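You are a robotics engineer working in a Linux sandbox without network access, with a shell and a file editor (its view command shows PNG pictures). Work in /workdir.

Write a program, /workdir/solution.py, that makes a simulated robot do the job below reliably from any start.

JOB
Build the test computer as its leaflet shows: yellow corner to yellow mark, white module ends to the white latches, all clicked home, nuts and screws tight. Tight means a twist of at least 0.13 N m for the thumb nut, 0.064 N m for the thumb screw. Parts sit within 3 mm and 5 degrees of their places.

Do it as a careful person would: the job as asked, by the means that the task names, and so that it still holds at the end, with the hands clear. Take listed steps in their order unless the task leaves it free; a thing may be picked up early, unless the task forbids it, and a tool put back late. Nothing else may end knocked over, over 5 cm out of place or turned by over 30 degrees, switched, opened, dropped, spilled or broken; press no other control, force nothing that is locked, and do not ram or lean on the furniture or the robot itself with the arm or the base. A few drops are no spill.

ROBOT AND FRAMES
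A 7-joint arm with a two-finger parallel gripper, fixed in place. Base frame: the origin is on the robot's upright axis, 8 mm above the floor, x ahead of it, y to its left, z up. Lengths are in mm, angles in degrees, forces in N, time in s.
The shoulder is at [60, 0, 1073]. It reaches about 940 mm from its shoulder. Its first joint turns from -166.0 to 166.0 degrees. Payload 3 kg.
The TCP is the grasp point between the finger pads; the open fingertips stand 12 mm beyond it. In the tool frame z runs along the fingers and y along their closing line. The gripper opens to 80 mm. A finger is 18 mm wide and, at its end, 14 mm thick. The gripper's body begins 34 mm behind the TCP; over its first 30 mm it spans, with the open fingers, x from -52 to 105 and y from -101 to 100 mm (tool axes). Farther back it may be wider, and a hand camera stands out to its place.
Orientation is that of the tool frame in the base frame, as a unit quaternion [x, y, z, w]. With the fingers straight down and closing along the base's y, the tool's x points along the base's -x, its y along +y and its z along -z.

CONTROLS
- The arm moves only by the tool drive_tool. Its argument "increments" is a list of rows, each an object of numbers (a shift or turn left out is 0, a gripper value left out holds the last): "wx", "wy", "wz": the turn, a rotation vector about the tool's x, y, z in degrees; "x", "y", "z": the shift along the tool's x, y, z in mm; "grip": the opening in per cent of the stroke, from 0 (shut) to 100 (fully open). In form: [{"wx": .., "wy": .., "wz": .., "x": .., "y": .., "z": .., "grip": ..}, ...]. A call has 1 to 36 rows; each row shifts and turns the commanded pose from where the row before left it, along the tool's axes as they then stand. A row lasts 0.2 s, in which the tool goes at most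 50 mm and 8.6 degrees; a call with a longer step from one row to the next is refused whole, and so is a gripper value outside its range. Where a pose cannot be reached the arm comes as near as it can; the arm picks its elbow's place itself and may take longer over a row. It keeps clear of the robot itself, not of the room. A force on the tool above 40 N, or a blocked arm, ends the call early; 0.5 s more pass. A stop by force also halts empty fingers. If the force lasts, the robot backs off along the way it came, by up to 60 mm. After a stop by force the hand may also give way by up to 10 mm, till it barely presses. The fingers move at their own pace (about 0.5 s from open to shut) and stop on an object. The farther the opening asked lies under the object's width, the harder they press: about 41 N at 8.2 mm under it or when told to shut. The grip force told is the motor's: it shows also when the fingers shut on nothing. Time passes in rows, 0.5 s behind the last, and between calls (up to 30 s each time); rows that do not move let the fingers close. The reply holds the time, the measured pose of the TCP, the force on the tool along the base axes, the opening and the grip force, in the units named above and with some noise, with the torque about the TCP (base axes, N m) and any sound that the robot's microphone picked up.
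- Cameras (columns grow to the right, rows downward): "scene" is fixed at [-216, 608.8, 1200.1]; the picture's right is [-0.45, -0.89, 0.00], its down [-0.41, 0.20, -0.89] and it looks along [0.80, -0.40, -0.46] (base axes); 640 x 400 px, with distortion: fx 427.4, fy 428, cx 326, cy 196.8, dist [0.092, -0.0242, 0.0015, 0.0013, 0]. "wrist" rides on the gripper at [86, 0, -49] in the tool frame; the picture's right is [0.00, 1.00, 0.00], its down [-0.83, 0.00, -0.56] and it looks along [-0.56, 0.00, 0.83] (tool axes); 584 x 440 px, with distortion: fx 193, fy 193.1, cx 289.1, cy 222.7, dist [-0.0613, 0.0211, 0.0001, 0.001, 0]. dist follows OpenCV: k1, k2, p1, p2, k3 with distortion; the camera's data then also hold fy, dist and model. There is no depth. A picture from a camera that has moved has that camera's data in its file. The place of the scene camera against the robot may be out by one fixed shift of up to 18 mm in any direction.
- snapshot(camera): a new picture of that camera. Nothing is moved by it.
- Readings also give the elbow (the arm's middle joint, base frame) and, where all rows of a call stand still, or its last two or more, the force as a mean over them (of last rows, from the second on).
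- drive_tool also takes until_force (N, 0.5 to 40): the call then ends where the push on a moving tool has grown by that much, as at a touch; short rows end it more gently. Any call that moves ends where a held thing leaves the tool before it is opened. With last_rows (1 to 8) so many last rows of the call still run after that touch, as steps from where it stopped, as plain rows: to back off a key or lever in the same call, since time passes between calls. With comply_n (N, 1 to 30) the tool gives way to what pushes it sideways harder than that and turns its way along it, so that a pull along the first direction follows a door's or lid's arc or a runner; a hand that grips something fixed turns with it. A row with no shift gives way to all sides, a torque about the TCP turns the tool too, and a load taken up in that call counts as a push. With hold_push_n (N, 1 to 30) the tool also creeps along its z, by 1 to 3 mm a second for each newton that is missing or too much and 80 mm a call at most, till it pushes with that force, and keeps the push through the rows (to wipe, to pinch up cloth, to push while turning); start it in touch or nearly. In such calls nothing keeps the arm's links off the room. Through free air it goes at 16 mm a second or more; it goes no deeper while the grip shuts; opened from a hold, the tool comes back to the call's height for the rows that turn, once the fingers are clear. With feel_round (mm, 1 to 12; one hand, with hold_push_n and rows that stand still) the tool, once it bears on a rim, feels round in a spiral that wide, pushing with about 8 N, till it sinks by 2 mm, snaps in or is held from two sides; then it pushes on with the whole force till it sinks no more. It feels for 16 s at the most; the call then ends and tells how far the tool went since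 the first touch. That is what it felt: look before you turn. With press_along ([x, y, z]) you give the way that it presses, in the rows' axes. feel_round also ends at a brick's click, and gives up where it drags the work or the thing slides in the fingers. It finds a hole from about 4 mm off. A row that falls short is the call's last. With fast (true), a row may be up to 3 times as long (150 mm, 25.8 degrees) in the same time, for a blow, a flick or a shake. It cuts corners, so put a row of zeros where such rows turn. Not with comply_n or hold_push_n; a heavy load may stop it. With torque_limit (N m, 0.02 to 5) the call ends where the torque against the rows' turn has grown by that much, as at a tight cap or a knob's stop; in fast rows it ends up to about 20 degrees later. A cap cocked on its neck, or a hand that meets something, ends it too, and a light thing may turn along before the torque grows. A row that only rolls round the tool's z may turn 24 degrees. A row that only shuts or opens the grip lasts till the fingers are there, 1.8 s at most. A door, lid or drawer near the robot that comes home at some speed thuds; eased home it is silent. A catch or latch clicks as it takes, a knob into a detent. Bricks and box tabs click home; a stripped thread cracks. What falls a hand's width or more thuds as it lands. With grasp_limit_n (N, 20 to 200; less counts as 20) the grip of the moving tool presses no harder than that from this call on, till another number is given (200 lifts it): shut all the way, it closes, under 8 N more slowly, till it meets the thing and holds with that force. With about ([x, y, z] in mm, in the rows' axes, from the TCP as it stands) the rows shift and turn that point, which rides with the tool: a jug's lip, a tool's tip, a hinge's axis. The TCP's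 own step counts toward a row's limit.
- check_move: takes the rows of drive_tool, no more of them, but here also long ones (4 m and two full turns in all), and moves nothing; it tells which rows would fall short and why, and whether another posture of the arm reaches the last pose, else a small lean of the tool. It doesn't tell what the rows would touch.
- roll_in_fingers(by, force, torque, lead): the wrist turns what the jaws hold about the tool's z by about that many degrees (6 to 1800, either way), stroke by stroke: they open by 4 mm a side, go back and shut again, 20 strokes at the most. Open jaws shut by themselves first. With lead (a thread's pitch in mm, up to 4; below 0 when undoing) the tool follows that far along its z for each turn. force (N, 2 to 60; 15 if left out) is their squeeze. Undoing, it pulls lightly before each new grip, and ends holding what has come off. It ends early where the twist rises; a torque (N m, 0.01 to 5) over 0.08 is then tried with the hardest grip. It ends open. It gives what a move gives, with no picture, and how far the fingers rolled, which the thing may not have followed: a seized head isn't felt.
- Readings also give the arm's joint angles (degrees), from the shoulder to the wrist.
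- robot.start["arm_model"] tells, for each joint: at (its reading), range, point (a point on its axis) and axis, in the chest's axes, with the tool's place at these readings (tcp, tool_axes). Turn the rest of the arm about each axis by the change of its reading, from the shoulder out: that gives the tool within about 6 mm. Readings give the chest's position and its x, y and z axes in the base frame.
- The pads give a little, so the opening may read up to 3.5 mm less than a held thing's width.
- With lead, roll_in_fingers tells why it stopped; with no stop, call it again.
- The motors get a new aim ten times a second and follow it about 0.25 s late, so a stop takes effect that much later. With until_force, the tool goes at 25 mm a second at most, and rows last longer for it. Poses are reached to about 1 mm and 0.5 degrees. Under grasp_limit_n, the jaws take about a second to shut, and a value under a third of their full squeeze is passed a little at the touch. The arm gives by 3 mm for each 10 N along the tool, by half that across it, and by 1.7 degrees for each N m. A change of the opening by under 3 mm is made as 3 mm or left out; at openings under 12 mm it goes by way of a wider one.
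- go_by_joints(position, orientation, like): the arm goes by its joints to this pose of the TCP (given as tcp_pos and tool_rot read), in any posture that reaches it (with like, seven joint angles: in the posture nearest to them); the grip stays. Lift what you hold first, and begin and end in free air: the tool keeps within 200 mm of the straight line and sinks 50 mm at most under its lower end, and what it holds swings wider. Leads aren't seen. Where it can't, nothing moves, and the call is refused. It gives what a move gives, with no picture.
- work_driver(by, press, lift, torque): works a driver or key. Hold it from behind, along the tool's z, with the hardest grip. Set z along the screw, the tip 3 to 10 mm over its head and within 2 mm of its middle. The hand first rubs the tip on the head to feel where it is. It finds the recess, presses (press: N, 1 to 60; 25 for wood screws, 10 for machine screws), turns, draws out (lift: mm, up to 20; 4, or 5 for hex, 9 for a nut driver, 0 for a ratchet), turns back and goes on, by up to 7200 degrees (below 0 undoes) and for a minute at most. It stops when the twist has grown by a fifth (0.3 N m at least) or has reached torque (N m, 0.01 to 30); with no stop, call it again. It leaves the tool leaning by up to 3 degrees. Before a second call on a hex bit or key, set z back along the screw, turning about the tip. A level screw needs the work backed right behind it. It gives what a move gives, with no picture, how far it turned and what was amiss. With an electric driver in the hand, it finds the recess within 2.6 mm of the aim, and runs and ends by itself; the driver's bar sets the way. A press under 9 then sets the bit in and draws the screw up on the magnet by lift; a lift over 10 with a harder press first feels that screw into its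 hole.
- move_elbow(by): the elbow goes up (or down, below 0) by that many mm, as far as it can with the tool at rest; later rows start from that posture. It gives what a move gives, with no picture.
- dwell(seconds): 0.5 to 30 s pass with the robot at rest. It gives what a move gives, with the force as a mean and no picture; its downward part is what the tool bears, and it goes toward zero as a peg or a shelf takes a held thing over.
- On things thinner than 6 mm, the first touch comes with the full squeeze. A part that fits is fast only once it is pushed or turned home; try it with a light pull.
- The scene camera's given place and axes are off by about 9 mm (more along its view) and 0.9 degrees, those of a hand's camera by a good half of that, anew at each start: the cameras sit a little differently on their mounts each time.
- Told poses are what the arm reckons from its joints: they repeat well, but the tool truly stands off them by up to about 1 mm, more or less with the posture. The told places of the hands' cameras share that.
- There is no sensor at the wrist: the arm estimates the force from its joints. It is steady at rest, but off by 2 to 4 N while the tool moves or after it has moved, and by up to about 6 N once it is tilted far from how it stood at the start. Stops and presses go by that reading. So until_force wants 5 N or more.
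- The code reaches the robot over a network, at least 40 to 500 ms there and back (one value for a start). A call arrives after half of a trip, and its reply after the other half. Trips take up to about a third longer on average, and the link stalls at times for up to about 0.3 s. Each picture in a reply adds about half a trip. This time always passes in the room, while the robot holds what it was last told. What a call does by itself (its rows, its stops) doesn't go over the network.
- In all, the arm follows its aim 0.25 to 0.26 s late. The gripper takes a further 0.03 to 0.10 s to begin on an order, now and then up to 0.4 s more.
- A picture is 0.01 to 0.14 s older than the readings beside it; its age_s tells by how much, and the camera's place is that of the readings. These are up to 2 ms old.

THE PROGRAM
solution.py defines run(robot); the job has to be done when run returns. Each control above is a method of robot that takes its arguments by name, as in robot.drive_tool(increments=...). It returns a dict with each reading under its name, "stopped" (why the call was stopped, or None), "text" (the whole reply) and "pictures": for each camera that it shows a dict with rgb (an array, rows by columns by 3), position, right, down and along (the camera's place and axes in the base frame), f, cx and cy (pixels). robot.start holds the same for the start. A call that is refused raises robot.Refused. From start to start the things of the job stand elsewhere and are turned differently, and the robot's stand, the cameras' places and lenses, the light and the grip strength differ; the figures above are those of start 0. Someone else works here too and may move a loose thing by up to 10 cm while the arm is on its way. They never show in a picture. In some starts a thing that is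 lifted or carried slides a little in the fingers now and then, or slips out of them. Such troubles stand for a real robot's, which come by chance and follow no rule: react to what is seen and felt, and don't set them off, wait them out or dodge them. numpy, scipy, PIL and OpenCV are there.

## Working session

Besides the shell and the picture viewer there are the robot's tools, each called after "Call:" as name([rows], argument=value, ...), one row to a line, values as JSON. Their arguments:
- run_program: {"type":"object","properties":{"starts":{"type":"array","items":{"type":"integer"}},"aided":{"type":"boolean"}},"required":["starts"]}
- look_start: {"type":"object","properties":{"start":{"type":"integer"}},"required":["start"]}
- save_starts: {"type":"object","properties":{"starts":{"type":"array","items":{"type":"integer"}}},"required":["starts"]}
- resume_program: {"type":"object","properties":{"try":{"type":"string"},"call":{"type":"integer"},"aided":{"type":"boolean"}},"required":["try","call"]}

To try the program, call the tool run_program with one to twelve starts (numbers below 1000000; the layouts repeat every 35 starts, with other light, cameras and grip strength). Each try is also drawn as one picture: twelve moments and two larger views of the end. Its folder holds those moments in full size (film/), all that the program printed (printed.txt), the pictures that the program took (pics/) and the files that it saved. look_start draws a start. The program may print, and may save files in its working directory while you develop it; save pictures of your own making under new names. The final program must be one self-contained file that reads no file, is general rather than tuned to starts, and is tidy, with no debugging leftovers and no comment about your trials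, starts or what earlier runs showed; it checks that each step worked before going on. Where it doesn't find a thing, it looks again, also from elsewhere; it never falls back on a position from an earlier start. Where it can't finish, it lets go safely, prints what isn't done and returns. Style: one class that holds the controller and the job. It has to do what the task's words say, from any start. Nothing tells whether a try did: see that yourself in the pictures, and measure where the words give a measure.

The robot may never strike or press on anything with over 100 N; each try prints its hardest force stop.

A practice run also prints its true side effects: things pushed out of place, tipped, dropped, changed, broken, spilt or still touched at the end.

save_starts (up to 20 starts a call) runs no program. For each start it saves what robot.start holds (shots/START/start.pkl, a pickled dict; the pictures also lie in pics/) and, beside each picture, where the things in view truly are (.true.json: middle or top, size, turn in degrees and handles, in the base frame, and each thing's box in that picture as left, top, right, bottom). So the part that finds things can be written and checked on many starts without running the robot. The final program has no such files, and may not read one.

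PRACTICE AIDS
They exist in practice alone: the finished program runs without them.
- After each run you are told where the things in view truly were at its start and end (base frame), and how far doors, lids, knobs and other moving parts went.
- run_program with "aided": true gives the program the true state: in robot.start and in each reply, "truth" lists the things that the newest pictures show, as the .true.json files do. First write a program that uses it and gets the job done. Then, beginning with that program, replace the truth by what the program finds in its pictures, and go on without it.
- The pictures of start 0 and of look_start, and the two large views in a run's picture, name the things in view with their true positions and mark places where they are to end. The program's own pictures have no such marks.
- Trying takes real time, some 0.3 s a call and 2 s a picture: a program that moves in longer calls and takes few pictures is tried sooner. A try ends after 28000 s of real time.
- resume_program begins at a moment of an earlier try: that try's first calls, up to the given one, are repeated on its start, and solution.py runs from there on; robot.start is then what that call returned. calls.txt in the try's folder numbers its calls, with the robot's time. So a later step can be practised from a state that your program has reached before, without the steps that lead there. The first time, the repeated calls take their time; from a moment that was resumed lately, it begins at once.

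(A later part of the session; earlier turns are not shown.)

```bash
cd /workdir; cat src/d_finding.py src/e_arm.py
```

```text
# ---------------------------------------------------------------- finding things

def joined(members):
    """One shape from kinds and their offsets."""
    return make_shape([Record(**{**vars(solid), "low": solid.low + offset, "high": solid.high + offset})
                       for kind, offset in members for solid in SHAPES[kind].solids], 3)


GROUPS = {"modules in their tray": [("module tray", (0, 0, 0))] + [("memory module", (x, 0, 6)) for x in (-39, -13, 13, 39)],
          "processor on its stand": [("processor stand", (0, 0, 0)), ("processor", (0, 0, 13))],
          "stick in its stand": [("stick stand", (0, 0, 0)), ("boot stick", (0, 0, 5))]}
SHAPES.update({name: joined(members) for name, members in GROUPS.items()})


def resting(kind, *tilts):
    """The poses in which a thing with these tilts touches a level at zero, under its middle."""
    frames = [tilt @ shift(*-SHAPES[kind].middle) for tilt in tilts or [np.eye(4)]]
    return [shift(z=-carry(frame, outline(SHAPES[kind]))[:, 2].min()) @ frame for frame in frames]


def traits(kind, paint, radius, usual, *tilts):
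    """How a thing is found: as a spot of a paint and radius, in a resting pose, with about the usual merit."""
    return kind, Record(paint=paint, radius=radius, usual=usual, rests=resting(kind, *tilts))


UPRIGHT, ON_HEAD, FLAT = np.eye(4), turn(X, 180), (turn(Y, 90), turn(Y, -90))
CARD_TILTS = (UPRIGHT, *FLAT, turn(Y, 55), turn(Y, -55))
TRAITS = dict([
    traits("label feeder", "black", 35, 0.2), traits("modules in their tray", "blue", 35, 0.1),
    traits("stick in its stand", "orange", 6, 0.18), traits("cooler fan", "copper", 14, 0.3),
    traits("screw stand", "pink", 14, 0.45), traits("card rack", "pink", 35, 0.25),
    traits("graphics card", "red", 20, 0.16, *CARD_TILTS), traits("sound card", "yellow", 20, 0.19, *CARD_TILTS),
    traits("network card", "green", 18, 0.11, *CARD_TILTS), traits("processor on its stand", "any", 16, 0.08),
    traits("heat sink", "metal", 22, 0.11), traits("thumb nut", "yellow", 6, 0.18, FLAT[0], UPRIGHT, ON_HEAD),
    traits("thumb screw", "nickel", 6, 0.17, FLAT[0]), traits("processor", "any", 16, 0.1),
    traits("memory module", "blue", 16, 0.15, UPRIGHT, *FLAT),
    traits("boot stick", "orange", 7, 0.18, turn(X, 90), turn(Y, 90), ON_HEAD)])
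STOCK = ["label feeder", "modules in their tray", "stick in its stand", "cooler fan", "screw stand", "graphics card",
         "card rack", "sound card", "network card", "processor on its stand", "heat sink"] + 2 * ["thumb nut"] + 3 * ["thumb screw"]
NESTED = [{"card rack", kind} for kind in CARD_SLOTS] + [
    {"module tray", "memory module"}, {"stick stand", "boot stick"}, {"screw stand", "thumb screw"}]
LEVEL = (1e-3, 1e-3)


def sharpness(view, points):
    """How well a view shows these places on the bench: best from near and from straight above."""
    toward = view.eye[:3, 3] - points
    return (toward[..., 2] / norm(toward)) ** 3 * (200 / norm(toward)) ** 2


def best_views(views, kind, place, screens):
    count = 5 if kind in CARD_SLOTS else 3
    ring = place + np.array([Z / 2, X, -X, Y, -Y]) * (TRAITS[kind].radius + 6)
    worth = [sharpness(view, place) * np.mean(in_sight(view, ring, screens)) ** 2 for view in views]
    return [views[k] for k in np.argsort(worth)[::-1][:count] if worth[k] > 0.08 * max(worth)]


def spots(views, kind, grid, screens):
    """Places of a level grid (3 mm wide) where the views show a thing's paint and none of the screens."""
    trait = TRAITS[kind]
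    points = grid.reshape(-1, 3) + Z * carry(trait.rests[0], SHAPES[kind].middle)[2] * 1.3
    weights, values = np.zeros((2, len(views), len(points)), np.float32)
    for view, weight, value in zip(views, weights, values):
        sharp = sharpness(view, points)
        index = np.flatnonzero(sharp > 0.03)
        pixels = project(view, points[index])
        weight[index] = sharp[index] ** (0.3 if kind in CARD_SLOTS else 1) * (free_range(view, pixels) > 500)
        value[index] = showing(colours(view, pixels), trait.paint)
    hot = np.sum(weights * values, 0) > 0.1 * np.sum(weights, 0)
    for view, weight in zip(views, weights):
        index = np.flatnonzero(hot & (weight > 0))
        weight[index] *= in_sight(view, points[index], screens, 3.0, 0.5)
    votes = (hot * np.sum(weights * values, 0) / (np.sum(weights, 0) + 0.08)).reshape(grid.shape[:2])
    votes, around = (cv2.GaussianBlur(votes, (0, 0), trait.radius / share) for share in (4.5, 1.5))
    votes -= around * (trait.paint in ("nickel", "metal", "any"))
    peaks = np.flatnonzero((votes == ndimage.maximum_filter(votes, 2 * (trait.radius // 3) + 5)) & (votes > 0.08))
    return points[peaks[np.argsort(-votes.ravel()[peaks])]]


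def surroundings(views, shape, frame, paint, screens):
    """The share of a band round a shape's outline that shows a paint; on other things it counts half."""
    values = []
    for view in views:
        middle = carry(frame, shape.middle)
        facing = pose(axes_from(middle - view.eye[:3, 3], view.eye[:3, 0]), middle)
        points = carry(frame, outline(shape))
        ways = carry(facing, [(np.cos(angle), np.sin(angle), 0) for angle in np.arange(24) * np.pi / 12]) - middle
        corners = points[np.argmax(points @ ways.T, axis=0)] + 9 * ways
        band = np.vstack([corners + share * (np.roll(corners, 1, axis=0) - corners) for share in (0, 0.25, 0.5, 0.75)])
        band = band[free_range(view, project(view, band)) > 500]
        bare = in_sight(view, band, screens, 3.0, -90.0)
        values.append(showing(colours(view, project(view, band)), paint) * np.where(bare, 1, 0.5))
    return np.sum(np.concatenate(values)) / (sum(map(len, values)) + 10)


def telling_views(views, shape, frame, screens):
    """The views that show most of a shape, the best first."""
    worth = []
    for view in views:
        toward = view.eye[:3, 3] - carry(frame, shape.middle)
        worth.append(exposed(view, shape, frame[None], screens)[1].sum() * toward[2] / norm(toward) ** 3)
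    return [views[k] for k in np.argsort(worth)[::-1] if worth[k] > 0.12 * max(max(worth), 1e-9)]


def judge(views, kind, frame, doubt, screens, reaches=(5, 3, 2, 1.5)):
    """Fits a thing from a guessed pose; a merit of about 1 tells that its edges and paints then agree."""
    shape, trait = SHAPES[kind], TRAITS[kind]
    views = telling_views(views, shape, frame, screens)[:7]
    if not views:
        return Record(frame=frame, merit=0.0)
    frame, score = fit_shape(views[:4], shape, frame, doubt, reaches=reaches, screens=screens)
    share = agreement(views, shape, frame[None], screens)[1][0]
    spill = surroundings(views[:3], shape, frame, trait.paint, screens)
    return Record(frame=frame, merit=score * ((0.5 + share / 2) * (1 - spill)) ** 2 / trait.usual)


def leeway(kind):
    """How far a resting thing may be from a guessed pose."""
    size = SHAPES[kind].size.max()
    if kind in CARD_SLOTS or kind == "memory module":
        return spread((8, 8, 3), (6, 6, 8))
    return spread((size / 14, size / 14, 0.4), (*LEVEL, 8))


def twins(kind, frame):
    """Poses in which a thing looks much the same."""
    flips, middle = [], SHAPES[kind].middle
    if kind in CARD_SLOTS:
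        flips, middle = [turn(axis, 180) for axis in (X, Y, Z)], (SHAPES[kind].low[0] + SHAPES[kind].high[0]) / 2
    elif "processor" in kind:
        flips = [turn(Z, angle) for angle in (90, 180, 270)]
    elif "module" in kind:
        flips = [turn(Z, 180)]
    return [frame @ shift(*middle) @ flip @ shift(*-middle) for flip in flips]


def identify(views, kind, place, level, screens):
    """The best pose for a thing that rests near a place on the bench."""
    size, doubt = SHAPES[kind].size.max(), leeway(kind)
    span = TRAITS[kind].radius // 17
    offsets = list(itertools.product(np.arange(-span, span + 1) * 21, repeat=2))
    found, chosen = [], best_views(views, kind, place, screens)
    for rest in TRAITS[kind].rests:
        turned = [turn(Z, yaw) @ rest for yaw in range(0, 360, 15)]
        guesses = [shift(place[0] + x, place[1] + y, level + 5 * (doubt[2] > 1)) @ each
                   for each in turned for x, y in offsets]
        found += search_shape(chosen, SHAPES[kind], guesses, doubt, keep=7 if size < 30 else 3)
    found = [judge(views, kind, each.frame, doubt, screens) for each in sorted(found, key=lambda each: -each.share)[:7 if size < 30 else 5]]
    best = max(found, key=lambda each: each.merit)
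    if best.merit > 0.15:
        found += [judge(views, kind, frame, doubt, screens, (8, 5, 3, 2, 1.5))
                  for frame in [best.frame] + twins(kind, best.frame)]
    return max(found, key=lambda each: each.merit)
class Builder:
    """The controller of the arm and its camera, and the job that they do."""

    def __init__(self, robot):
        self.robot = robot
        model = robot.start["arm_model"]
        self.shoulder = np.add(robot.start["chest position"], model["point"][0])
        self.limits = np.array(model["range"])
        self.note(robot.start)
        self.lose_aim()
        self.mount = inverse(self.tool) @ make_view(robot.start["pictures"]["wrist"]).told
        self.mount_error = np.eye(4)
        self.gains = None
        self.covers = {}
        self.views = []
        self.board = None
        self.bench = None
        self.edge = -195.0
        self.things = []
        self.held = None

    # ------------------------------------------------------------ moving

    def note(self, reply):
        self.reading = reply
        self.tool = pose(Rotation.from_quat(reply["tool_rot"]).as_matrix(), reply["tcp_pos"])
        self.opening = reply["opening"]
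        return reply

    def lose_aim(self):
        self.aim, self.aim_doubt = self.tool, np.diag(spread(1.0, 0.5) ** 2)

    def rows_for(self, poses, opening=None):
        """The rows that lead through the poses, and the commanded pose at their end."""
        aim, rows = self.aim, []
        for goal in poses:
            step = step_of(inverse(aim) @ goal)
            step = np.round(np.r_[step[:3], np.degrees(step[3:])], 1)
            aim = aim @ nudge(np.r_[step[:3], np.radians(step[3:])])
            rows.append(dict(zip(("x", "y", "z", "wx", "wy", "wz"), step.tolist())))
            if opening is not None:
                rows[-1]["grip"] = float(np.clip(opening / 0.8, 0, 100))
        return rows, aim

    def drive(self, poses, opening=None, **options):
        """Sends one row for each pose and keeps track of the commanded pose; tells whether all were run."""
        for first in range(0, len(poses), 36):
            rows, aim = self.rows_for(poses[first:first + 36], opening)
            carried = adjoint(inverse(aim) @ self.aim)
            self.aim, self.aim_doubt = aim, carried @ self.aim_doubt @ carried.T
            self.note(self.robot.drive_tool(increments=rows, **options))
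            if self.reading["stopped"] or "hold_push_n" in options or "comply_n" in options:
                self.lose_aim()
            if self.reading["stopped"]:
                return False
        return True

    def glide(self, *goals, stride=45, opening=None, rest=1, **options):
        """Moves in straight lines through free air; the pose reached tells more about the commanded one."""
        if not self.drive(subdivide([self.aim, *goals], stride) + [goals[-1]] * rest, opening, **options):
            return False
        distance, angle = apart(self.aim, self.tool)
        if distance > 12 or angle > 2:
            self.lose_aim()
            return False
        doubt = self.aim_doubt + np.diag(spread(0.05, 0.01) ** 2)
        gain = doubt @ np.linalg.inv(doubt + np.diag(spread(0.32, 0.2) ** 2))
        self.aim = self.aim @ nudge(gain @ step_of(inverse(self.aim) @ self.tool))
        self.aim_doubt = doubt - gain @ doubt
        if apart(self.aim, self.tool)[0] > 1.2:
            self.lose_aim()
        return True

    def settle(self, goal, **options):
        """Moves to a pose nearby, as exactly as the arm can."""
        for _ in range(3):
            if not self.glide(goal, **options):
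                raise RuntimeError("the way was blocked")
            distance, angle = apart(goal, self.tool)
            if distance < 0.8 and angle < 0.5:
                return

    def posture(self, tool):
        """A comfortable posture for a tool pose, or None."""
        found = postures(tool, self.shoulder, self.limits)
        strain = (np.abs(found.swivel) + 6 * np.maximum(12 - found.slack, 0)
                  + 1.5 * np.maximum(np.abs(found.joints[:, 4]) - 75, 0))
        if len(strain) == 0 or strain.min() > 60:
            return None
        best = np.argmin(strain)
        return Record(joints=found.joints[best], wrist=found.wrist[best], elbow=found.elbow[best], strain=strain[best])

    def room(self, shape, frame, limit, ignore=()):
        """How far a shape is from the things on the bench, up to a limit."""
        for thing in self.things:
            if thing.frame is not None and thing is not self.held and not any(thing is each for each in ignore):
                limit = gap(shape, frame, thing.shape, thing.frame, limit)
        return limit

    def lowest(self, tool, opening):
        return carry(tool, outline(hand_shape(opening)))[:, 2].min()

    def clearance(self, tool, opening, limit=20.0, ignore=()):
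        """How far the hand is from the bench and what is on it, up to a limit."""
        return self.room(hand_shape(opening), tool, min(limit, self.lowest(tool, opening) - self.bench), ignore)

    def reachable(self, tool):
        found = self.posture(tool)
        return found is not None and all(
            joint[2] > self.bench + 90 and self.room(SHAPES["joint"], shift(*joint), 1.0) > 0
            for joint in (found.wrist, found.elbow, (found.wrist + found.elbow) / 2))

    def routes(self, goal, joints):
        """Ways to a pose that lead up, round the shoulder and down, the lowest first."""
        ends = [to_polar(self.shoulder, self.aim, self.reading["joint angles"]),
                to_polar(self.shoulder, goal, joints)]
        shares = np.linspace(0, 1, 41)[:, None]
        for lift, inward in ((0, 0), (40, 0), (40, 70), (90, 130), (150, 60), (40, -90)):
            values = ends[0] + shares * (ends[1] - ends[0])
            values[:, 1] -= inward * np.minimum(1, 3 * np.sin(np.pi * shares[:, 0]))
            path = []
            for tool in (from_polar(self.shoulder, each) for each in values):
                low = self.lowest(tool, self.opening)
                if self.held:
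                    low = min(low, carry(tool @ self.held.grip, outline(self.held.shape))[:, 2].min())
                path.append(shift(z=max(0, self.bench + CRUISE + lift - low)) @ tool)
            path = subdivide([self.aim, *path, goal], 7, 1.3)
            kept = [self.aim]
            for tool, following in zip(path, path[1:]):
                if max(np.divide(apart(kept[-1], following), (44, 7.7))) > 1:
                    kept.append(tool)
            yield kept[1:] + [goal]

    def free(self, tool, limit):
        room = self.clearance(tool, self.opening, limit)
        return self.room(self.held.shape, tool @ self.held.grip, room) if self.held else room

    def in_reach(self, path):
        rows = self.rows_for(path[::-(len(path) // 36 + 1)][::-1])[0]
        return "would fall short" not in self.robot.check_move(increments=rows)

    def travel(self, goal, opening=None):
        """Goes to a pose anywhere over the bench."""
        found = self.posture(goal)
        if found is None:
            raise RuntimeError("a pose is out of reach")
        needed = min(self.free(self.aim, 18), self.free(goal, 18)) - 3
        distance, angle = apart(self.aim, goal)
        direct = [subdivide([self.aim, goal], 25)] if distance < 110 and angle < 40 else []
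        for path in itertools.chain(direct, self.routes(goal, found.joints)):
            if all(self.free(tool, 18) > needed and self.reachable(tool) for tool in path[:-1]) and self.in_reach(path):
                if not self.glide(*path, opening=opening, rest=2):
                    raise RuntimeError("the way was blocked")
                break
        else:
            self.go_by_joints(goal, found.joints, opening)
        if apart(goal, self.tool)[0] > 1.5:
            self.glide(goal)

    def go_by_joints(self, goal, joints, opening):
        """The high way round, which also brings the arm into a fresh posture."""
        start, end = (shift(z=max(0, self.bench + 330 - tool[2, 3])) @ tool for tool in (self.aim, goal))
        self.glide(start)
        self.note(self.robot.go_by_joints(position=end[:3, 3].tolist(), like=joints.tolist(),
                                          orientation=Rotation.from_matrix(end[:3, :3]).as_quat().tolist()))
        self.lose_aim()
        if self.reading["stopped"] or not self.glide(goal, opening=opening, rest=2):
            raise RuntimeError("the way was blocked")
```

```bash
cd /workdir; cat src/f_sight.py
```

```text
    # ------------------------------------------------------------ seeing

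    def prepare(self, picture, on_hand=True):
        """A picture as a view, with the camera's true place and the parts that the hand hides."""
        view = make_view(picture)
        if on_hand:
            view.eye, view.tool = view.told @ self.mount_error, view.told @ inverse(self.mount)
            view.gains = view.gains if self.gains is None else self.gains
            key = round(self.opening), *np.round(self.mount_error[:3, 3], 1)
            if key not in self.covers:
                self.covers[key] = cover_of(view, hand_shape(self.opening), view.tool)
            view.cover = self.covers[key]
        return view

    def snap(self, camera="wrist"):
        return self.prepare(self.robot.snapshot(camera=camera)["pictures"][camera], camera == "wrist")

    def viewpoint(self, target, way, distance, leans=(0, -20, -38, 20), rolls=range(-195, 110, 15), ideal=22):
        """The nearest tool pose whose camera sees the target from the given side, well clear of the fingers."""
        bearing = heading(target - self.shoulder)
        now = to_polar(self.shoulder, self.aim, self.reading["joint angles"])[5]
        homeward = unit(self.shoulder + 250 * Z - target)
        options = []
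        for lean, roll, (share, farther) in itertools.product(
                leans, rolls, ((0, 1), (0, 1.2), (0, 1.45), (0.3, 1.2), (0.5, 1.6), (0.7, 2.2))):
            toward = unit((1 - share) * unit(np.asarray(way, float)) + share * homeward)
            tool = from_polar(self.shoulder, (bearing, 0, 0, 0, lean, roll))
            tool[:3, 3] = target + toward * distance * farther - tool[:3, :3] @ self.mount[:3, 3]
            right, down, along = -toward @ (tool @ self.mount)[:3, :3]
            above, aside = np.degrees(np.arctan2([-down, abs(right)], along))
            if -12 < above < 37 and aside < 35 and self.lowest(tool, 80) > self.bench + 85:
                cost = abs(roll - now) + 2 * abs(above - ideal) + 1.5 * aside + 500 * share + 300 * farther
                options.append((cost, len(options), tool))
        for _, _, tool in sorted(options):
            if self.reachable(shift(*-12 * homeward) @ tool) and self.reachable(tool) and self.free(tool, 20) > 15:
                return tool
        return None

    def look(self, target, way=Z, distance=150.0, **wishes):
        tool = self.viewpoint(np.asarray(target, float), way, distance, **wishes)
        if tool is None:
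            return []
        self.travel(tool, None if self.held else 80)
        return [self.snap()]

    def spot_board(self, views):
        """The likeliest pose of the board, which faces the robot, in these views."""
        guesses = []
        for view in views:
            for pixel in blobs(cv2.blur(likeness(colours(view, all_pixels(view, 1)), "teal"), (13, 13)) > 0.2, 300)[:3]:
                for drop in range(190, 440, 25):
                    place = on_level(view, pixel, self.shoulder[2] - drop)
                    if norm(place[:2] - self.shoulder[:2]) < 800:
                        guesses += [shift(*place) @ turn(Z, heading(place) - yaw) for yaw in range(15, 166, 10)]
        found = search_shape(views, SHAPES["board"], guesses, spread(15, (0, 0, 6)), rounds=14) if guesses else []
        return found[0] if found and found[0].share > 0.1 else None

    def set_board(self, frame):
        self.board, self.bench = frame, frame[2, 3] + BENCH
        self.things[:2] = [Record(kind=kind, shape=SHAPES[kind], frame=frame @ place)
                           for kind, place in (("board", np.eye(4)), ("backdrop", BACKDROP))]

    def white_balance(self, views):
        """Takes the bench round the board for grey."""
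        ring = [(x, y, BENCH) for x in range(-200, 201, 10) for y in range(-200, 220, 10) if y < -145 or y > 190]
        greys = []
        for view in views:
            points = carry(self.board, ring)
            points = points[in_sight(view, points, [screen(SHAPES["board"], self.board)], 3.0)]
            greys.append(sample(view.image, project(view, points))[:, :3])
        self.gains = np.float32(0.55 / np.median(np.vstack(greys), axis=0))
        for view in views:
            view.gains = self.gains

    def find_board(self):
        """Finds the board, and on it the true place of the hand's camera."""
        height = self.tool[2, 3]
        views = [self.prepare(self.robot.start["pictures"][name], name == "wrist") for name in ("scene", "wrist")]
        for bearing in (None, 30, -20, 75, -65):
            if bearing is not None:
                self.travel(from_polar(self.shoulder, (bearing, 430, height, 0, 0, 0)))
                views = [self.snap()]
            found = self.spot_board(views)
            self.bench, self.things = height - 300, []
            if found is None:
                continue
            place = found.frame[:3, 3] - self.shoulder
            views = views[-1:]
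            for inward, roll in ((110, 0), (0, -35)):
                self.travel(from_polar(self.shoulder, (heading(place), norm(place[:2]) - inward,
                                                       min(height, found.frame[2, 3] + 240), 0, 0, roll)))
                views.append(self.snap())
            self.set_board(found.frame)
            self.white_balance(views)
            found = self.spot_board(views)
            if found is not None and found.share > 0.35 and self.calibrate(views[1:], found.frame):
                return
        raise RuntimeError("the board was not found")

    def calibrate(self, views, frame):
        """Looks at the board from all round; tells whether the pictures agree."""
        shape = SHAPES["board"]
        self.set_board(fit_shape(views[-1:], shape, frame, spread(20, (0.01, 0.01, 5)), reaches=(10, 7, 5, 3, 2))[0])
        score = 0.0
        for roll, way in ((-80, (0.1, -0.1, 1)), (-110, (-0.5, -0.3, 1)), (-180, (0, -0.25, 1)), (-170, (0, 0.35, 1)),
                          (0, (0, -0.55, 1)), (10, (0, 0.1, 1)), (85, (0.1, -0.3, 1))):
            views += self.look(self.board[:3, 3], self.board[:3, :3] @ way, 215, rolls=(roll,), ideal=12)
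            frame, self.mount_error, score = fit_mount(views, shape, self.board, self.mount_error, (12, 8, 5, 3))
            self.set_board(frame)
        self.white_balance(views)
        frame, self.mount_error, score = fit_mount(views, shape, self.board, self.mount_error, (3, 2, 1.5))
        self.set_board(frame)
        self.views = views
        return score > 0.15

    def survey(self):
        """Pictures of the whole work area."""
        views = []
        for x, y in ((-100, -160), (-250, -120), (-400, -110), (-420, 60), (-330, 200), (-205, 60), (-120, 190),
                     (110, 190), (290, 170), (430, 120), (410, -70), (230, -110)):
            views += self.look(carry(self.board, (x, y, BENCH)), Z, 230, ideal=5, rolls=range(-30, 31, 15)) or self.look(
                carry(self.board, (x, y, BENCH)), Z, 230)
        return views

    def add(self, kind, frame=None):
        self.things.append(Record(kind=kind, shape=SHAPES[kind], frame=frame, merit=0.0, fitted=False))
        return self.things[-1]

    def screens(self, *but):
        return [screen(thing.shape, thing.frame) for thing in self.things
                if thing.frame is not None and thing.kind != "other work"
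                and not any(thing is each for each in (self.held, *but))]

    def sightings(self, thing, views, near=None, within=170):
        """Poses that the views suggest for a thing, anywhere on the bench or near a place; the likeliest first."""
        kind, screens = thing.kind, self.screens(thing)
        mates = [other for other in self.things if other is thing or {kind, other.kind} in NESTED]

        def guesses():
            for frame in self.hunches(thing):
                yield max((judge(views, kind, each, leeway(kind) / 2, screens, (8, 5, 3, 2, 1.5))
                           for each in [frame] + twins(kind, frame)), key=lambda each: each.merit)
            xs, ys = np.arange(-550, 520, 3.0), np.arange(-205, 320, 3.0)
            if near is not None:
                x, y, _ = carry(inverse(self.board), near)
                xs, ys = xs[np.abs(xs - x) < within], ys[np.abs(ys - y) < within]
            if len(xs) and len(ys):
                grid = carry(self.board, np.stack(np.meshgrid(xs, ys, BENCH), axis=-1)[:, :, 0])
                for place in spots(views, kind, grid, screens):
                    yield identify(views, kind, place, self.bench, screens)

        for found in guesses():
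            found.merit *= self.room(thing.shape, found.frame, 1.0, mates) > -3
            yield found

    def seek(self, thing, views, near=None, tries=4, within=170):
        """The best of the first few sightings."""
        best = Record(frame=None, merit=0.0)
        for count, found in enumerate(itertools.islice(self.sightings(thing, views, near, within), tries)):
            best = max(best, found, key=lambda each: each.merit)
            if best.merit > max(1.0 - 0.1 * count, 0.75):
                break
        return best

    def hunches(self, thing):
        """Poses worth a try: where a thing was last seen, and cards and their rack together."""
        frames = [] if thing.frame is None else [thing.frame]
        for other in self.things:
            if other.frame is not None and other.kind == "card rack" and thing.kind in RACK_SLOTS:
                frames += [other.frame @ turn(Z, yaw) @ shift(*RACK_SLOTS[thing.kind]) for yaw in (0, 180)]
            if other.frame is not None and other.kind in RACK_SLOTS and thing.kind == "card rack" and other.frame[2, 2] > 0.9:
                level = shift(*other.frame[:2, 3], self.bench) @ turn(Z, heading(other.frame[:, 1]) - 90)
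                frames.append(level @ shift(x=-RACK_SLOTS[other.kind][0]))
        return frames

    def take_stock(self, views):
        """Finds the parts, and what stands round them; what was found first helps with the rest."""
        shape, doubt = SHAPES["leaflet"], spread((40, 40, 0.5), (*LEVEL, 6))
        nearest = sorted(views, key=lambda view: -sharpness(view, (self.board @ BACKDROP)[:3, 3]))[:5]
        fits = [fit_shape(nearest, shape, self.board @ shift(x, y + 250) @ turn(Z, yaw) @ shift(y=-250) @ BACKDROP, doubt,
                          reaches=(14, 8, 4, 2), screens=self.screens()[:1])
                for x in (-40, 0, 40) for y in (-45, -15, 15) for yaw in (-5, 5)]
        self.things[1:] = []
        self.add("flanks", self.board @ BACKDROP)
        self.add("other work", self.board @ shift(z=BENCH))
        self.add("leaflet", max(fits, key=lambda fit: fit[1])[0])
        wanted = [self.add(kind) for kind in STOCK]
        for thing in wanted:
            found = self.seek(thing, views, tries=6)
            if found.merit > 0.4:
                thing.frame, thing.merit = found.frame, found.merit
        for thing in wanted:
            if thing.merit < 0.8:
                self.examine(thing)

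    def unpack(self):
        """Tells apart the things that were found together with their stands."""
        for group in [thing for thing in self.things if thing.kind in GROUPS]:
            self.things = [thing for thing in self.things if thing is not group]
            for kind, offset in GROUPS[group.kind]:
                self.add(kind, None if group.frame is None else group.frame @ shift(*offset))

    def close_views(self, place, size):
        """Pictures of a place from above and from two sides."""
        inward = unit(np.r_[(self.shoulder - place)[:2], 0])
        sideward = np.cross(Z, inward)
        views = []
        for way in (Z + 0.1 * inward, Z + 0.6 * sideward + 0.3 * inward, Z - 0.6 * sideward + 0.3 * inward):
            views += self.look(place, way, 120 + 0.25 * size, ideal=15)
        return views

    def leads(self, thing):
        """Poses at which to look for a thing: where it was, round about there, then all over the bench."""
        last = thing.frame
        if last is not None:
            yield last
            place = carry(last, thing.shape.middle)
            found = self.seek(thing, self.close_views(place, 300), place, tries=8)
            if found.merit > 0.3:
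                yield found.frame
        for fresh in (False, True):
            self.views = self.survey() if fresh else self.views
            found = sorted(itertools.islice(self.sightings(thing, self.views), 14), key=lambda each: -each.merit)
            yield from (each.frame for each in found[:4] if each.merit > 0.15)

    def examine(self, thing):
        """Takes close pictures of a thing and fits its pose; returns the pictures."""
        for frame in self.leads(thing):
            for _ in range(3):
                thing.frame, place = frame, carry(frame, thing.shape.middle)
                views = self.close_views(place, thing.shape.size.max())
                found = self.seek(thing, views, place, within=120)
                say("close", thing.kind, round(found.merit, 2), found.frame is not None and fmt(inverse(self.board) @ found.frame))  # DEVX
                if found.merit < 0.6:
                    break
                frame = found.frame
                if norm(carry(frame, thing.shape.middle) - place) < 25:
                    thing.frame, thing.merit = frame, found.merit
                    return views
            thing.frame = None
        raise RuntimeError(f"the {thing.kind} was not found")
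```

```bash
cd /workdir; cat src/g_hand.py src/z_run.py dev/h_base.py dev/h_x1.py dev/h_x2.py dev/build.py dev/ed.py dev/d.py dev/sh.py dev/lg.sh
```

```text
    # ------------------------------------------------------------ handling

    def strain(self, thing, frame, grip):
        """How awkward it is to have a thing in a grip at a pose; infinite if it cannot be done."""
        tool = frame @ grip.tool
        if self.lowest(tool, grip.opening) < self.bench + 0.2:
            return np.inf
        if not all(self.reachable(each) for each in (tool, tool @ shift(z=-HOVER), shift(z=60) @ tool)):
            return np.inf
        mates = [each for each in self.things if each is thing or each.kind == thing.kind == "memory module"]
        room = min(self.room(hand_shape(grip.opening), tool @ shift(z=-back), 10.0, mates) for back in (0, 15, HOVER))
        if room < 0.7:
            return np.inf
        return grip.cost + self.posture(tool).strain + 40 * (1 + tool[2, 2]) + 100 / room

    def transfer(self, thing, frame, goals, use):
        """The best grip, and its goal, to take a thing from a pose to one of the goals; or None."""
        best = Record(cost=np.inf)
        picks = [(self.strain(thing, frame, grip), k, grip) for k, grip in enumerate(GRIPS[thing.kind]) if grip.use == use]
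        for (first, _, grip), goal in itertools.product(sorted(picks), goals):
            if first + 15 < best.cost:
                cost = first + self.strain(thing, goal, grip)
                best = min(best, Record(cost=cost, grip=grip, goal=goal), key=lambda each: each.cost)
        return best if best.cost < np.inf else None

    def free_places(self, thing, frame):
        """Groups of poses in which a thing could lie as it does, at free places well within reach."""
        grid = carry(self.board, [(x, y, BENCH) for x in range(-450, 481, 15) for y in range(-165, 200, 15)])
        room = np.min([distance_to(other.shape, carry(inverse(other.frame), grid + 5 * Z))
                       for other in self.things if other is not thing and other.frame is not None], axis=0)
        inside = carry(inverse(self.board), grid)[:, 1] - self.edge
        worth = (np.minimum(room, 70) + np.minimum(inside, 40 + thing.shape.size.max() / 3)
                 - np.abs(norm((grid - self.shoulder)[:, :2]) - 520) / 6)
        centred = shift(*-carry(frame, thing.shape.middle)[:2], -carry(frame, outline(thing.shape))[:, 2].min()) @ frame
        for _ in range(12):
            place = grid[np.argmax(worth)]
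            worth[norm(grid - place) < 50] = -np.inf
            frames = [shift(*place) @ turn(Z, yaw) @ centred for yaw in range(0, 360, 20)]
            yield [each for each in frames if self.room(thing.shape, each, 15.0, [thing]) > 12 and carry(
                inverse(self.board) @ each, outline(thing.shape))[:, 1].min() > self.edge + 15]

    def plan(self, thing, seats):
        """The next move of a thing: to one of its seats if that can be done, else to a handier place."""
        move = self.transfer(thing, thing.frame, seats, FIT)
        if move:
            return move
        for goals in self.free_places(thing, thing.frame):
            onward = [(self.transfer(thing, goal, seats, FIT), goal) for goal in goals]
            onward = sorted((each for each in onward if each[0]), key=lambda each: each[0].cost)
            for _, goal in onward:
                move = self.transfer(thing, thing.frame, [goal], MOVE)
                if move:
                    return move
        raise RuntimeError(f"no grip on the {thing.kind} is in reach")

    def set_jaws(self, opening, **options):
        self.drive([self.aim] * 3, opening, **options)

    def pick(self, thing, grip, views, squeeze=200):
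        """Takes a thing in a grip, after a last look from just above it."""
        self.travel(thing.frame @ grip.tool @ shift(z=-HOVER), 80)
        view = self.snap()
        found = judge([view] * 2 + views[:2], thing.kind, thing.frame, leeway(thing.kind) / 4, self.screens(thing), (3, 2, 1.5))
        say("hover", thing.kind, round(found.merit, 2), np.round(step_of(inverse(thing.frame) @ found.frame), 2), err(thing, found.frame))  # DEVX
        thing.frame = found.frame
        tool = thing.frame @ grip.tool
        self.glide(tool @ shift(z=-HOVER), opening=grip.opening, rest=3)
        self.settle(tool, stride=6, until_force=12)
        self.set_jaws(0, grasp_limit_n=squeeze)
        say("closed", self.opening, self.reading["grip_force"], self.reading["force"])  # DEVX
        if not grip.width - 4.5 < self.opening < grip.width + 2:
            raise RuntimeError(f"the {thing.kind} was not gripped")
        thing.grip = inverse(grip.tool)
        thing.grip[[0, 2], 3] = (inverse(self.tool) @ thing.frame)[[0, 2], 3]
        self.held = thing
        self.glide(shift(z=25) @ self.aim, stride=8, rest=0)
        self.glide(shift(z=35) @ self.aim, stride=20)

    def see_in_hand(self, view):
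        thing = self.held
        frame, score = fit_shape([view], thing.shape, view.tool @ thing.grip, spread((0.6, 0.05, 0.6), (0.05, 0.8, 0.05)),
                                 anchor=view.tool, reaches=(6, 4, 2, 1.5))
        say("in hand", thing.kind, round(score, 2), fmt(inverse(view.tool) @ frame @ inverse(thing.grip)), err(thing, frame))  # DEVX
        thing.grip = inverse(view.tool) @ frame
        return score

    def see_board(self, view, place):
        """The small motion that takes the board to where this view shows it."""
        frame, score = fit_shape([view], SHAPES["board"], self.board, spread((1.0, 1.0, 0.5), (0.1, 0.1, 0.2)),
                                 anchor=shift(*place), reaches=(3, 2, 1.5),
                                 screens=self.screens(self.things[0]) + [screen(self.held.shape, view.tool @ self.held.grip)] if self.held else [])
        say("board", round(score, 2), np.round(carry(frame @ inverse(self.board), place) - place, 2))  # DEVX
        return frame @ inverse(self.board)

    def sight(self, goal):
        """Looks at the held thing and the board; returns the goal as the camera sees it from here."""
        view = self.snap()
        self.see_in_hand(view)
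        return self.see_board(view, goal[:3, 3]) @ goal

    def lead(self, *frames, stride=2.0):
        """Leads the held thing slowly through poses, in or near touch; returns the force on it."""
        tools = [frame @ inverse(self.held.grip) for frame in frames]
        return self.creep(subdivide([self.aim, *tools], stride, 1.0))

    def creep(self, tools):
        if not self.drive(tools + tools[-1:] * 2):
            raise RuntimeError("the hand met something")
        return np.subtract(self.reading["force"], self.unloaded)

    def weigh(self):
        self.drive([self.aim] * 2)
        self.unloaded = np.array(self.reading["mean force"])

    def height_over(self, goal):
        return (inverse(goal) @ self.tool @ self.held.grip)[2, 3]

    def press(self, force):
        """Pushes straight down, giving way sideward, till the force is reached; then eases off."""
        load = np.subtract(self.reading["force"], self.unloaded)
        for _ in range(12):
            if load[2] > force - 1:
                break
            step = np.r_[load[:2] / 3.5, -np.clip((force - load[2]) / 2.2, 1, 4)]
            load = self.creep([shift(*step * share) @ self.aim for share in (0.5, 1)])
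            rep(self, "press", self.dbg)  # DEVX
        self.creep(subdivide([self.aim, pose(self.aim[:3, :3], self.tool[:3, 3])], 5))

    def slot_in(self, goal, entry):
        """Sets a long edge into its slot: one end first, against the slot's end, then the other."""
        def tipped(across, along, height, rise):
            return (goal @ shift(across, along - entry.half, entry.mouth + height)
                    @ turn(X, np.degrees(rise / entry.half / 2)) @ shift(y=entry.half))

        for across, along in ((0, 0), (0, 1.5), (0, -1.5), (1.5, 0), (-1.5, 0)):
            self.lead(tipped(across, along + 1.6, 2, 5), tipped(across, along + 1.6, -2.6, 5))
            rep(self, "end in", goal)  # DEVX
            self.lead(tipped(across, along - 1.2, -2.6, 5), stride=1)
            rep(self, "end back", goal)  # DEVX
            self.lead(tipped(across, along - 1.2, -2.6, 0), tipped(across, along, -4.5, 0), stride=1)
            rep(self, "level", goal)  # DEVX
            self.see_in_hand(self.snap())
            seen = inverse(goal) @ self.tool @ self.held.grip
            if seen[2, 3] + abs(seen[2, 1]) * entry.half < entry.mouth - 1.2:
                return
            self.lead(tipped(0, 0, 4, 0))
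        raise RuntimeError(f"the {self.held.kind} did not go into its slot")

    def peg_in(self, goal, entry):
        """Sets a part on its seat, trying round about till it sinks in."""
        for x, y in sorted(itertools.product(range(-2, 3), repeat=2), key=lambda each: np.hypot(*each))[:21]:
            self.lead(goal @ shift(x, y, entry.mouth + 1.5), goal @ shift(x, y, entry.mouth - 3.5), stride=1.5)
            rep(self, "peg %d %d" % (x, y), goal)  # DEVX
            if self.height_over(goal) < entry.mouth - 1.8:
                return
            self.lead(goal @ shift(x, y, entry.mouth + 1.5), stride=5)
        raise RuntimeError(f"the {self.held.kind} did not go onto its seat")

    def insert(self, seat, entry):
        """Brings the held part to its seat and pushes it in."""
        self.travel(seat @ shift(0, -3 * bool(entry.half), entry.high) @ inverse(self.held.grip))
        goal = self.sight(seat)
        self.settle(goal @ shift(0, -3 * bool(entry.half), entry.mouth + 6) @ inverse(self.held.grip), stride=10)
        self.weigh()
        checkpoint(self, "over " + self.held.kind)  # DEVX
        goal = self.sight(seat)
        self.dbg = goal  # DEVX
        (self.slot_in if entry.half else self.peg_in)(goal, entry)
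        self.press(entry.push)
        rep(self, "eased", goal)  # DEVX

    def put_down(self, goal):
        self.travel(shift(z=40) @ goal @ inverse(self.held.grip))
        self.see_in_hand(self.snap())
        self.glide(shift(z=5) @ goal @ inverse(self.held.grip), stride=10)
        self.weigh()
        self.dbg = goal  # DEVX
        self.lead(goal)
        self.press(3)

    def release(self, opening):
        self.held.frame = self.tool @ self.held.grip
        self.set_jaws(opening)
        self.held = None
        self.glide(self.aim @ shift(z=-HOVER), stride=15)
def run(robot):
    Builder(robot).build()
import pickle, time, traceback, os
np.set_printoptions(suppress=True, precision=2, linewidth=200)
def fmt(F):
    return '%s ypr %s' % (np.round(F[:3, 3], 1), np.round(Rotation.from_matrix(F[:3, :3]).as_euler('ZYX', degrees=True), 1))
class Spy:
    """wraps the robot: counts calls, logs them, stores pictures"""
    def __init__(s, robot, n0=0):
        s._r = robot; s.start = robot.start; s.Refused = robot.Refused; s.n = n0; s.log = open('log.txt', 'w'); s.owner = None; s.t0 = time.time(); s.t = 0
        s.truth = robot.start.get('truth')
    def __getattr__(s, name):
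        f = getattr(s._r, name)
        def call(**kw):
            s.n += 1
            try: r = f(**kw)
            except s.Refused as e:
                s.log.write('%d %s REFUSED %s\n' % (s.n, name, e)); s.log.flush(); raise
            s.t = r.get('t', s.t)
            k = {a: (b if a != 'increments' else '%d rows grip %s' % (len(b), b[-1].get('grip'))) for a, b in kw.items()}
            skip = ('text', 'pictures', 'truth', 'elbow', 'chest position', 'chest axes', 'tool_rot', 'taken', "joints allow a turn about the tool's z of")
            s.log.write('%d [%.0f] %s %s -> %s\n' % (s.n, time.time() - s.t0, name, k, {a: b for a, b in r.items() if a not in skip and b is not None})); s.log.flush()
            if name == 'snapshot':
                s.truth = r.get('truth'); o = s.owner
                pic = dict(r['pictures'][kw['camera']]); pic['rgb'] = cv2.imencode('.png', pic['rgb'])[1]
                pickle.dump(dict(n=s.n, cam=kw['camera'], pic=pic, truth=s.truth, opening=o.opening, held=o.held and (o.held.kind, o.held.grip)), open('shots.pkl', 'ab'))
            return r
        return call
def say(*a):
    SPY.log.write('# %d t=%.0f ' % (SPY.n, SPY.t) + ' '.join(str(x) for x in a) + '\n'); SPY.log.flush()
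def state(b):
    d = {k: v for k, v in vars(b).items() if k not in ('robot', 'overview', 'covers', 'reading', 'views') and not callable(v)}
    d['reading'] = {k: v for k, v in b.reading.items() if k != 'pictures'}
    return d
def checkpoint(b, tag):
    say('CHECKPOINT', tag); pickle.dump(state(b), open('cp_%d.pkl' % SPY.n, 'wb'))
def begin(robot, cp=None):
    global SPY
    SPY = Spy(robot, int(cp.split('_')[-1]) if cp else 0)
    if cp:
        b = Builder.__new__(Builder); vars(b).update(pickle.load(open('/workdir/runs/%s.pkl' % cp, 'rb'))); b.robot = SPY; b.overview = []; b.covers = {}; b.views = []
        if 'tcp_pos' in robot.start: b.note(robot.start)
    else:
        b = Builder(SPY)
    SPY.owner = b
    return b
TN = {'stick in its stand': 'boot stick', 'processor on its stand': 'processor', 'memory module': 'long memory module'}
def err(t, frame=None):
    c = carry(t.frame if frame is None else frame, t.shape.middle)
    T = [x for x in SPY.truth or [] if x['name'] == TN.get(t.kind, t.kind)]
    if not T: return ''
    x = min(T, key=lambda x: norm(c - x['centre']))
    return 'ERR %s yaw %s tilt %s z %s' % (np.round(c - x['centre'], 1), x['yaw'], x['tilt'], x['foot_top_z'])
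def get(b, kind, k=0): return [t for t in b.things if t.kind == kind][k]
def rep(b, tag, goal=None):
    r = b.reading; F = b.tool @ b.held.grip if b.held else b.tool
    say(tag, fmt(inverse(b.board if goal is None else goal) @ F), 'F', r.get('mean force', r['force']), 'T', r['ft_torque'], 'op', r['opening'], {k: v for k, v in r.items() if k not in ('t', 'tcp_pos', 'tool_rot', 'force', 'mean force', 'ft_torque', 'opening', 'grip_force', 'joint angles', 'elbow', 'chest position', 'chest axes', 'text', 'pictures', 'truth', 'stops so far', "joints allow a turn about the tool's z of") and v is not None and not k.startswith('stopped ')})
def stock(b):
    b.find_board(); checkpoint(b, 'board')
    b.views += b.survey(); b.take_stock(b.views); say('stock', [(t.kind[:9], round(float(t.merit),2)) for t in b.things[4:]])
    b.unpack(); b.glide(b.aim); checkpoint(b, 'stock')
def one(b, t, seats):
    for _ in range(3):
        vs = b.examine(t); t0 = time.process_time(); m = b.plan(t, seats); say('PLAN', t.kind, m.grip.use, round(m.cost), fmt(m.grip.tool), '->', fmt(inverse(b.board) @ m.goal), round(time.process_time() - t0, 1))
        b.pick(t, m.grip, vs); b.see_in_hand(b.snap())
        if m.grip.use == FIT: b.insert(m.goal, ENTRIES[t.kind])
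        else: b.put_down(m.goal)
        b.release(m.grip.opening); b.set_jaws(80); checkpoint(b, t.kind); b.snap(); say('END', t.kind, err(t, m.goal), 'board z', round(b.board[2, 3], 1))
        if m.grip.use == FIT: return
def run(robot):
    b = begin(robot); stock(b); B = b.board
    sink = B @ shift(55, -5, 8.4)
    jobs = [(get(b, 'processor'), [B @ shift(*SOCKET)]), (get(b, 'heat sink'), [sink, sink @ turn(Z, 180)])]
    jobs += [(get(b, 'memory module', k), [B @ shift(*MODULE_SLOTS[k])]) for k in (0, 2)]
    jobs += [(get(b, k), [B @ shift(*v)]) for k, v in CARD_SLOTS.items()]
    jobs += [(get(b, 'boot stick'), [B @ shift(*PORT) @ turn(Z, 0 if get(b, 'boot stick').frame[:3, 0] @ B[:3, 0] > 0 else 180)])]
    jobs += [(get(b, 'thumb screw'), [B @ shift(*SCREW_HOLES[1], 72) @ turn(Z, a) for a in range(0, 360, 20)])]
    jobs += [(get(b, 'thumb nut'), [B @ shift(*STUDS[1], 14.8) @ turn(Z, a) for a in range(0, 360, 20)])]
    for j in jobs:
        try: one(b, *j)
        except RuntimeError as e:
            say('FAIL', j[0].kind, e)
            if b.held: return
def run(robot):
    b = begin(robot, '013_start8/cp_225'); t = b.held; goal = b.board @ shift(*CARD_SLOTS[t.kind]); at = lambda x, y, z: goal @ shift(x, y, z) @ inverse(t.grip)
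    b.settle(at(0, 2, 9)); rep(b, 'over', goal)
    for z in (7, 6, 5, 4, 3, 5, 7, 9):
        b.drive([at(0, 2, z)] * 4); rep(b, 'z%d' % z, goal)
    b.drive([at(0, 2, 5)] * 4)
    for y in (1, 0, -1, -2, -3, 0):
        b.drive([at(0, y, 5)] * 4); rep(b, 'y%d' % y, goal)
    for z in (3, 1, 0, -1, -2, -3, -4, -5, -6, -7, -8):
        if not b.drive([at(0, 0, z)] * 4): break
        rep(b, 'z%d' % z, goal)
        if b.reading['force'][2] > 28: break
    rep(b, 'last', goal); b.drive([b.tool] * 4); rep(b, 'relax', goal); b.snap()
    b.set_jaws(15); rep(b, 'open', goal); b.release(15); b.set_jaws(80); b.snap(); say(err(t, goal))
#!/usr/bin/env python3
"""build.py [harness]  -> solution.py (final text, plus dev/<harness>.py appended if given); dev/built.py always the final text"""
import sys,glob,re
parts=[''.join(l for l in open(f) if not l.rstrip().endswith('# DEV')).strip('\n') for f in sorted(glob.glob('/workdir/src/[a-z]_*.py'))]
text=''
for p in parts:
    text+=('' if not text else '\n\n' if p.startswith('    ') else '\n\n\n')+p
text+='\n'
clean=''.join(l for l in text.splitlines(True) if not l.rstrip().endswith('# DEVX'))
open('/workdir/dev/built.py','w').write(clean)
if sys.argv[1:]==['final']: text=clean
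if len(sys.argv)>1:
    if sys.argv[1]!='final':
        for h in sys.argv[1:]:
            text+='\n\n'+(h if '=' in h else open('/workdir/dev/%s.py'%h).read())+'\n'
    open('/workdir/solution.py','w').write(text)
compile(text,'solution.py','exec')
print(len(text.splitlines()),'lines')
import re
def sub(f,a,b,n=1):
    p='/workdir/'+(f if '/' in f else 'src/'+f); s=open(p).read()
    assert s.count(a)>=1,(f,a[:60]); assert n==0 or s.count(a)==n,(f,a[:60],s.count(a))
    open(p,'w').write(s.replace(a,b))
def redef(f,name,text):
    """replace a def (module level or method) by text ('' removes it)"""
    p='/workdir/'+(f if '/' in f else 'src/'+f); L=open(p).read().split('\n')
    k=[i for i,l in enumerate(L) if re.match(r'(    )?def %s\('%name,l)]; assert len(k)==1,(f,name,k); i=k[0]
    ind=len(L[i])-len(L[i].lstrip()); j=i+1
    while j<len(L) and (not L[j].strip() or len(L[j])-len(L[j].lstrip())>ind): j+=1
    e=j
    while not L[e-1].strip(): e-=1
    L[i:(e if text else j)]=text.strip('\n').split('\n') if text else []
    open(p,'w').write('\n'.join(L).rstrip('\n')+'\n')
import sys,glob,time; sys.path[:0]=['/workdir/dev']
from u import sheet,zoom,pickle
from built import *
np.set_printoptions(suppress=True,precision=2,linewidth=190)
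def fmt(F):
    return '%s ypr %s'%(np.round(F[:3,3],1),np.round(Rotation.from_matrix(F[:3,:3]).as_euler('ZYX',degrees=True),1))
def shots(run):
    f=open(f'/workdir/runs/{run}/shots.pkl','rb'); out=[]
    try:
        while 1: out.append(pickle.load(f))
    except EOFError: return out
def cps(run): return sorted(int(x.split('_')[-1][:-4]) for x in glob.glob(f'/workdir/runs/{run}/cp_*.pkl'))
def builder(run,n=None):
    b=Builder.__new__(Builder); c=cps(run); n=c[-1] if n is None else max([k for k in c if k<=n] or c[:1])
    vars(b).update(pickle.load(open(f'/workdir/runs/{run}/cp_{n}.pkl','rb')))
    if b.gains.max()>5e-4: b.gains=np.float32(b.gains/200)
    b.covers={}; b.views=[]
    for t in b.things: t.shape=SHAPES.get(t.kind,t.shape)
    return b
def view(b,s):
    p=dict(s['pic']); p['rgb']=cv2.imdecode(p['rgb'],1); b.opening=s['opening']; h=b.held; b.held=None
    v=b.prepare(p,s['cam']=='wrist'); b.held=h; v.n=s['n']; v.truth=s['truth']; v.held=s['held']; return v
def rgb(v): return np.clip(v.image[...,:3]*v.gains*255,0,255).astype(np.uint8)
def ortho(v,F,xr,yr,res,img=None):
    xs=np.arange(xr[0],xr[1],res); ys=np.arange(yr[1],yr[0],-res)
    P=carry(F,np.stack(list(np.meshgrid(xs,ys))+[np.zeros((len(ys),len(xs)))],-1)); px=project(v,P).astype(np.float32)
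    w=cv2.remap(cv2.erode(np.float32(free_range(v,all_pixels(v,1))>500),np.ones((7,7)),borderValue=0),px,None,1)*unit(v.eye[:3,3]-P)[...,2]
    return cv2.remap(rgb(v) if img is None else img,px,None,cv2.INTER_LINEAR),w
def mosaic(vs,F,xr=(-620,700),yr=(-290,400),res=1.5):
    o=[ortho(v,F,xr,yr,res) for v in vs]; k=np.argmax([w for _,w in o],0)
    return np.take_along_axis(np.array([i for i,_ in o]),k[None,...,None],0)[0].copy()
def draw(v,shape,F,size=300,pad=14,screens=(),marks=True):
    px=project(v,carry(F,outline(shape))); lo=np.maximum(px.min(0)-pad,-20); hi=np.minimum(px.max(0)+pad,(604,460))
    if (hi<=lo).any(): return np.zeros((10,10,3),np.uint8)
    c=(lo+hi)/2; w=max(hi-lo); lo=c-w/2; scale=size/w
    im=zoom(rgb(v),*c,w,w,scale); e=visible_edges(v,shape,F,screens)
    for p,n,cr in zip(e.pixels,e.normal,e.crease):
        q=(p-lo)*scale; t=np.array([n[1],-n[0]])*1.0
        if marks: cv2.line(im,tuple(np.int32((q-t)*16)),tuple(np.int32((q+t)*16)),(0,255,255) if cr else (255,0,255),1,cv2.LINE_AA,4)
    return im
SURVEYS=['010_start0','009_start1','009_start2']+['010_start%d'%k for k in range(3,14)]+['011_start%d'%k for k in (8,11,15,22,2,9)]
def truths(vs):
    T={}
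    for v in vs:
        for t in v.truth or []: T[t['name'],tuple(np.round(np.array(t['centre'])/6))]=t
    out=[]
    for t in T.values():
        if not any(o['name']==t['name'] and norm(np.subtract(o['centre'],t['centre']))<9 for o in out): out.append(t)
    return out
from d import *
r=sys.argv[1]; b=builder(r,0); N=[int(a) for a in sys.argv[3:]]; S=shots(r); f=float(sys.argv[2])
S=[min(S,key=lambda s:abs(s['n']-n)) for n in N]
sheet([cv2.resize(rgb(view(b,s))[:385],None,fx=f,fy=f,interpolation=cv2.INTER_AREA if f<1 else cv2.INTER_CUBIC) for s in S],min(len(S),int(3/f)),labels=[s['n'] for s in S])
#!/bin/bash
# lg.sh [run] [pattern] [width]
d=${1:-.}; [ "$d" = . ] && d=$(ls -t /workdir/runs | head -1)
grep -h '^#' /workdir/runs/$d/log.txt | grep -E "${2:-.}" | sed 's/  */ /g; s/^# //; s/\[ /[/g; s/ \]/]/g; s/np.float64//g' | cut -c1-${3:-200}
```

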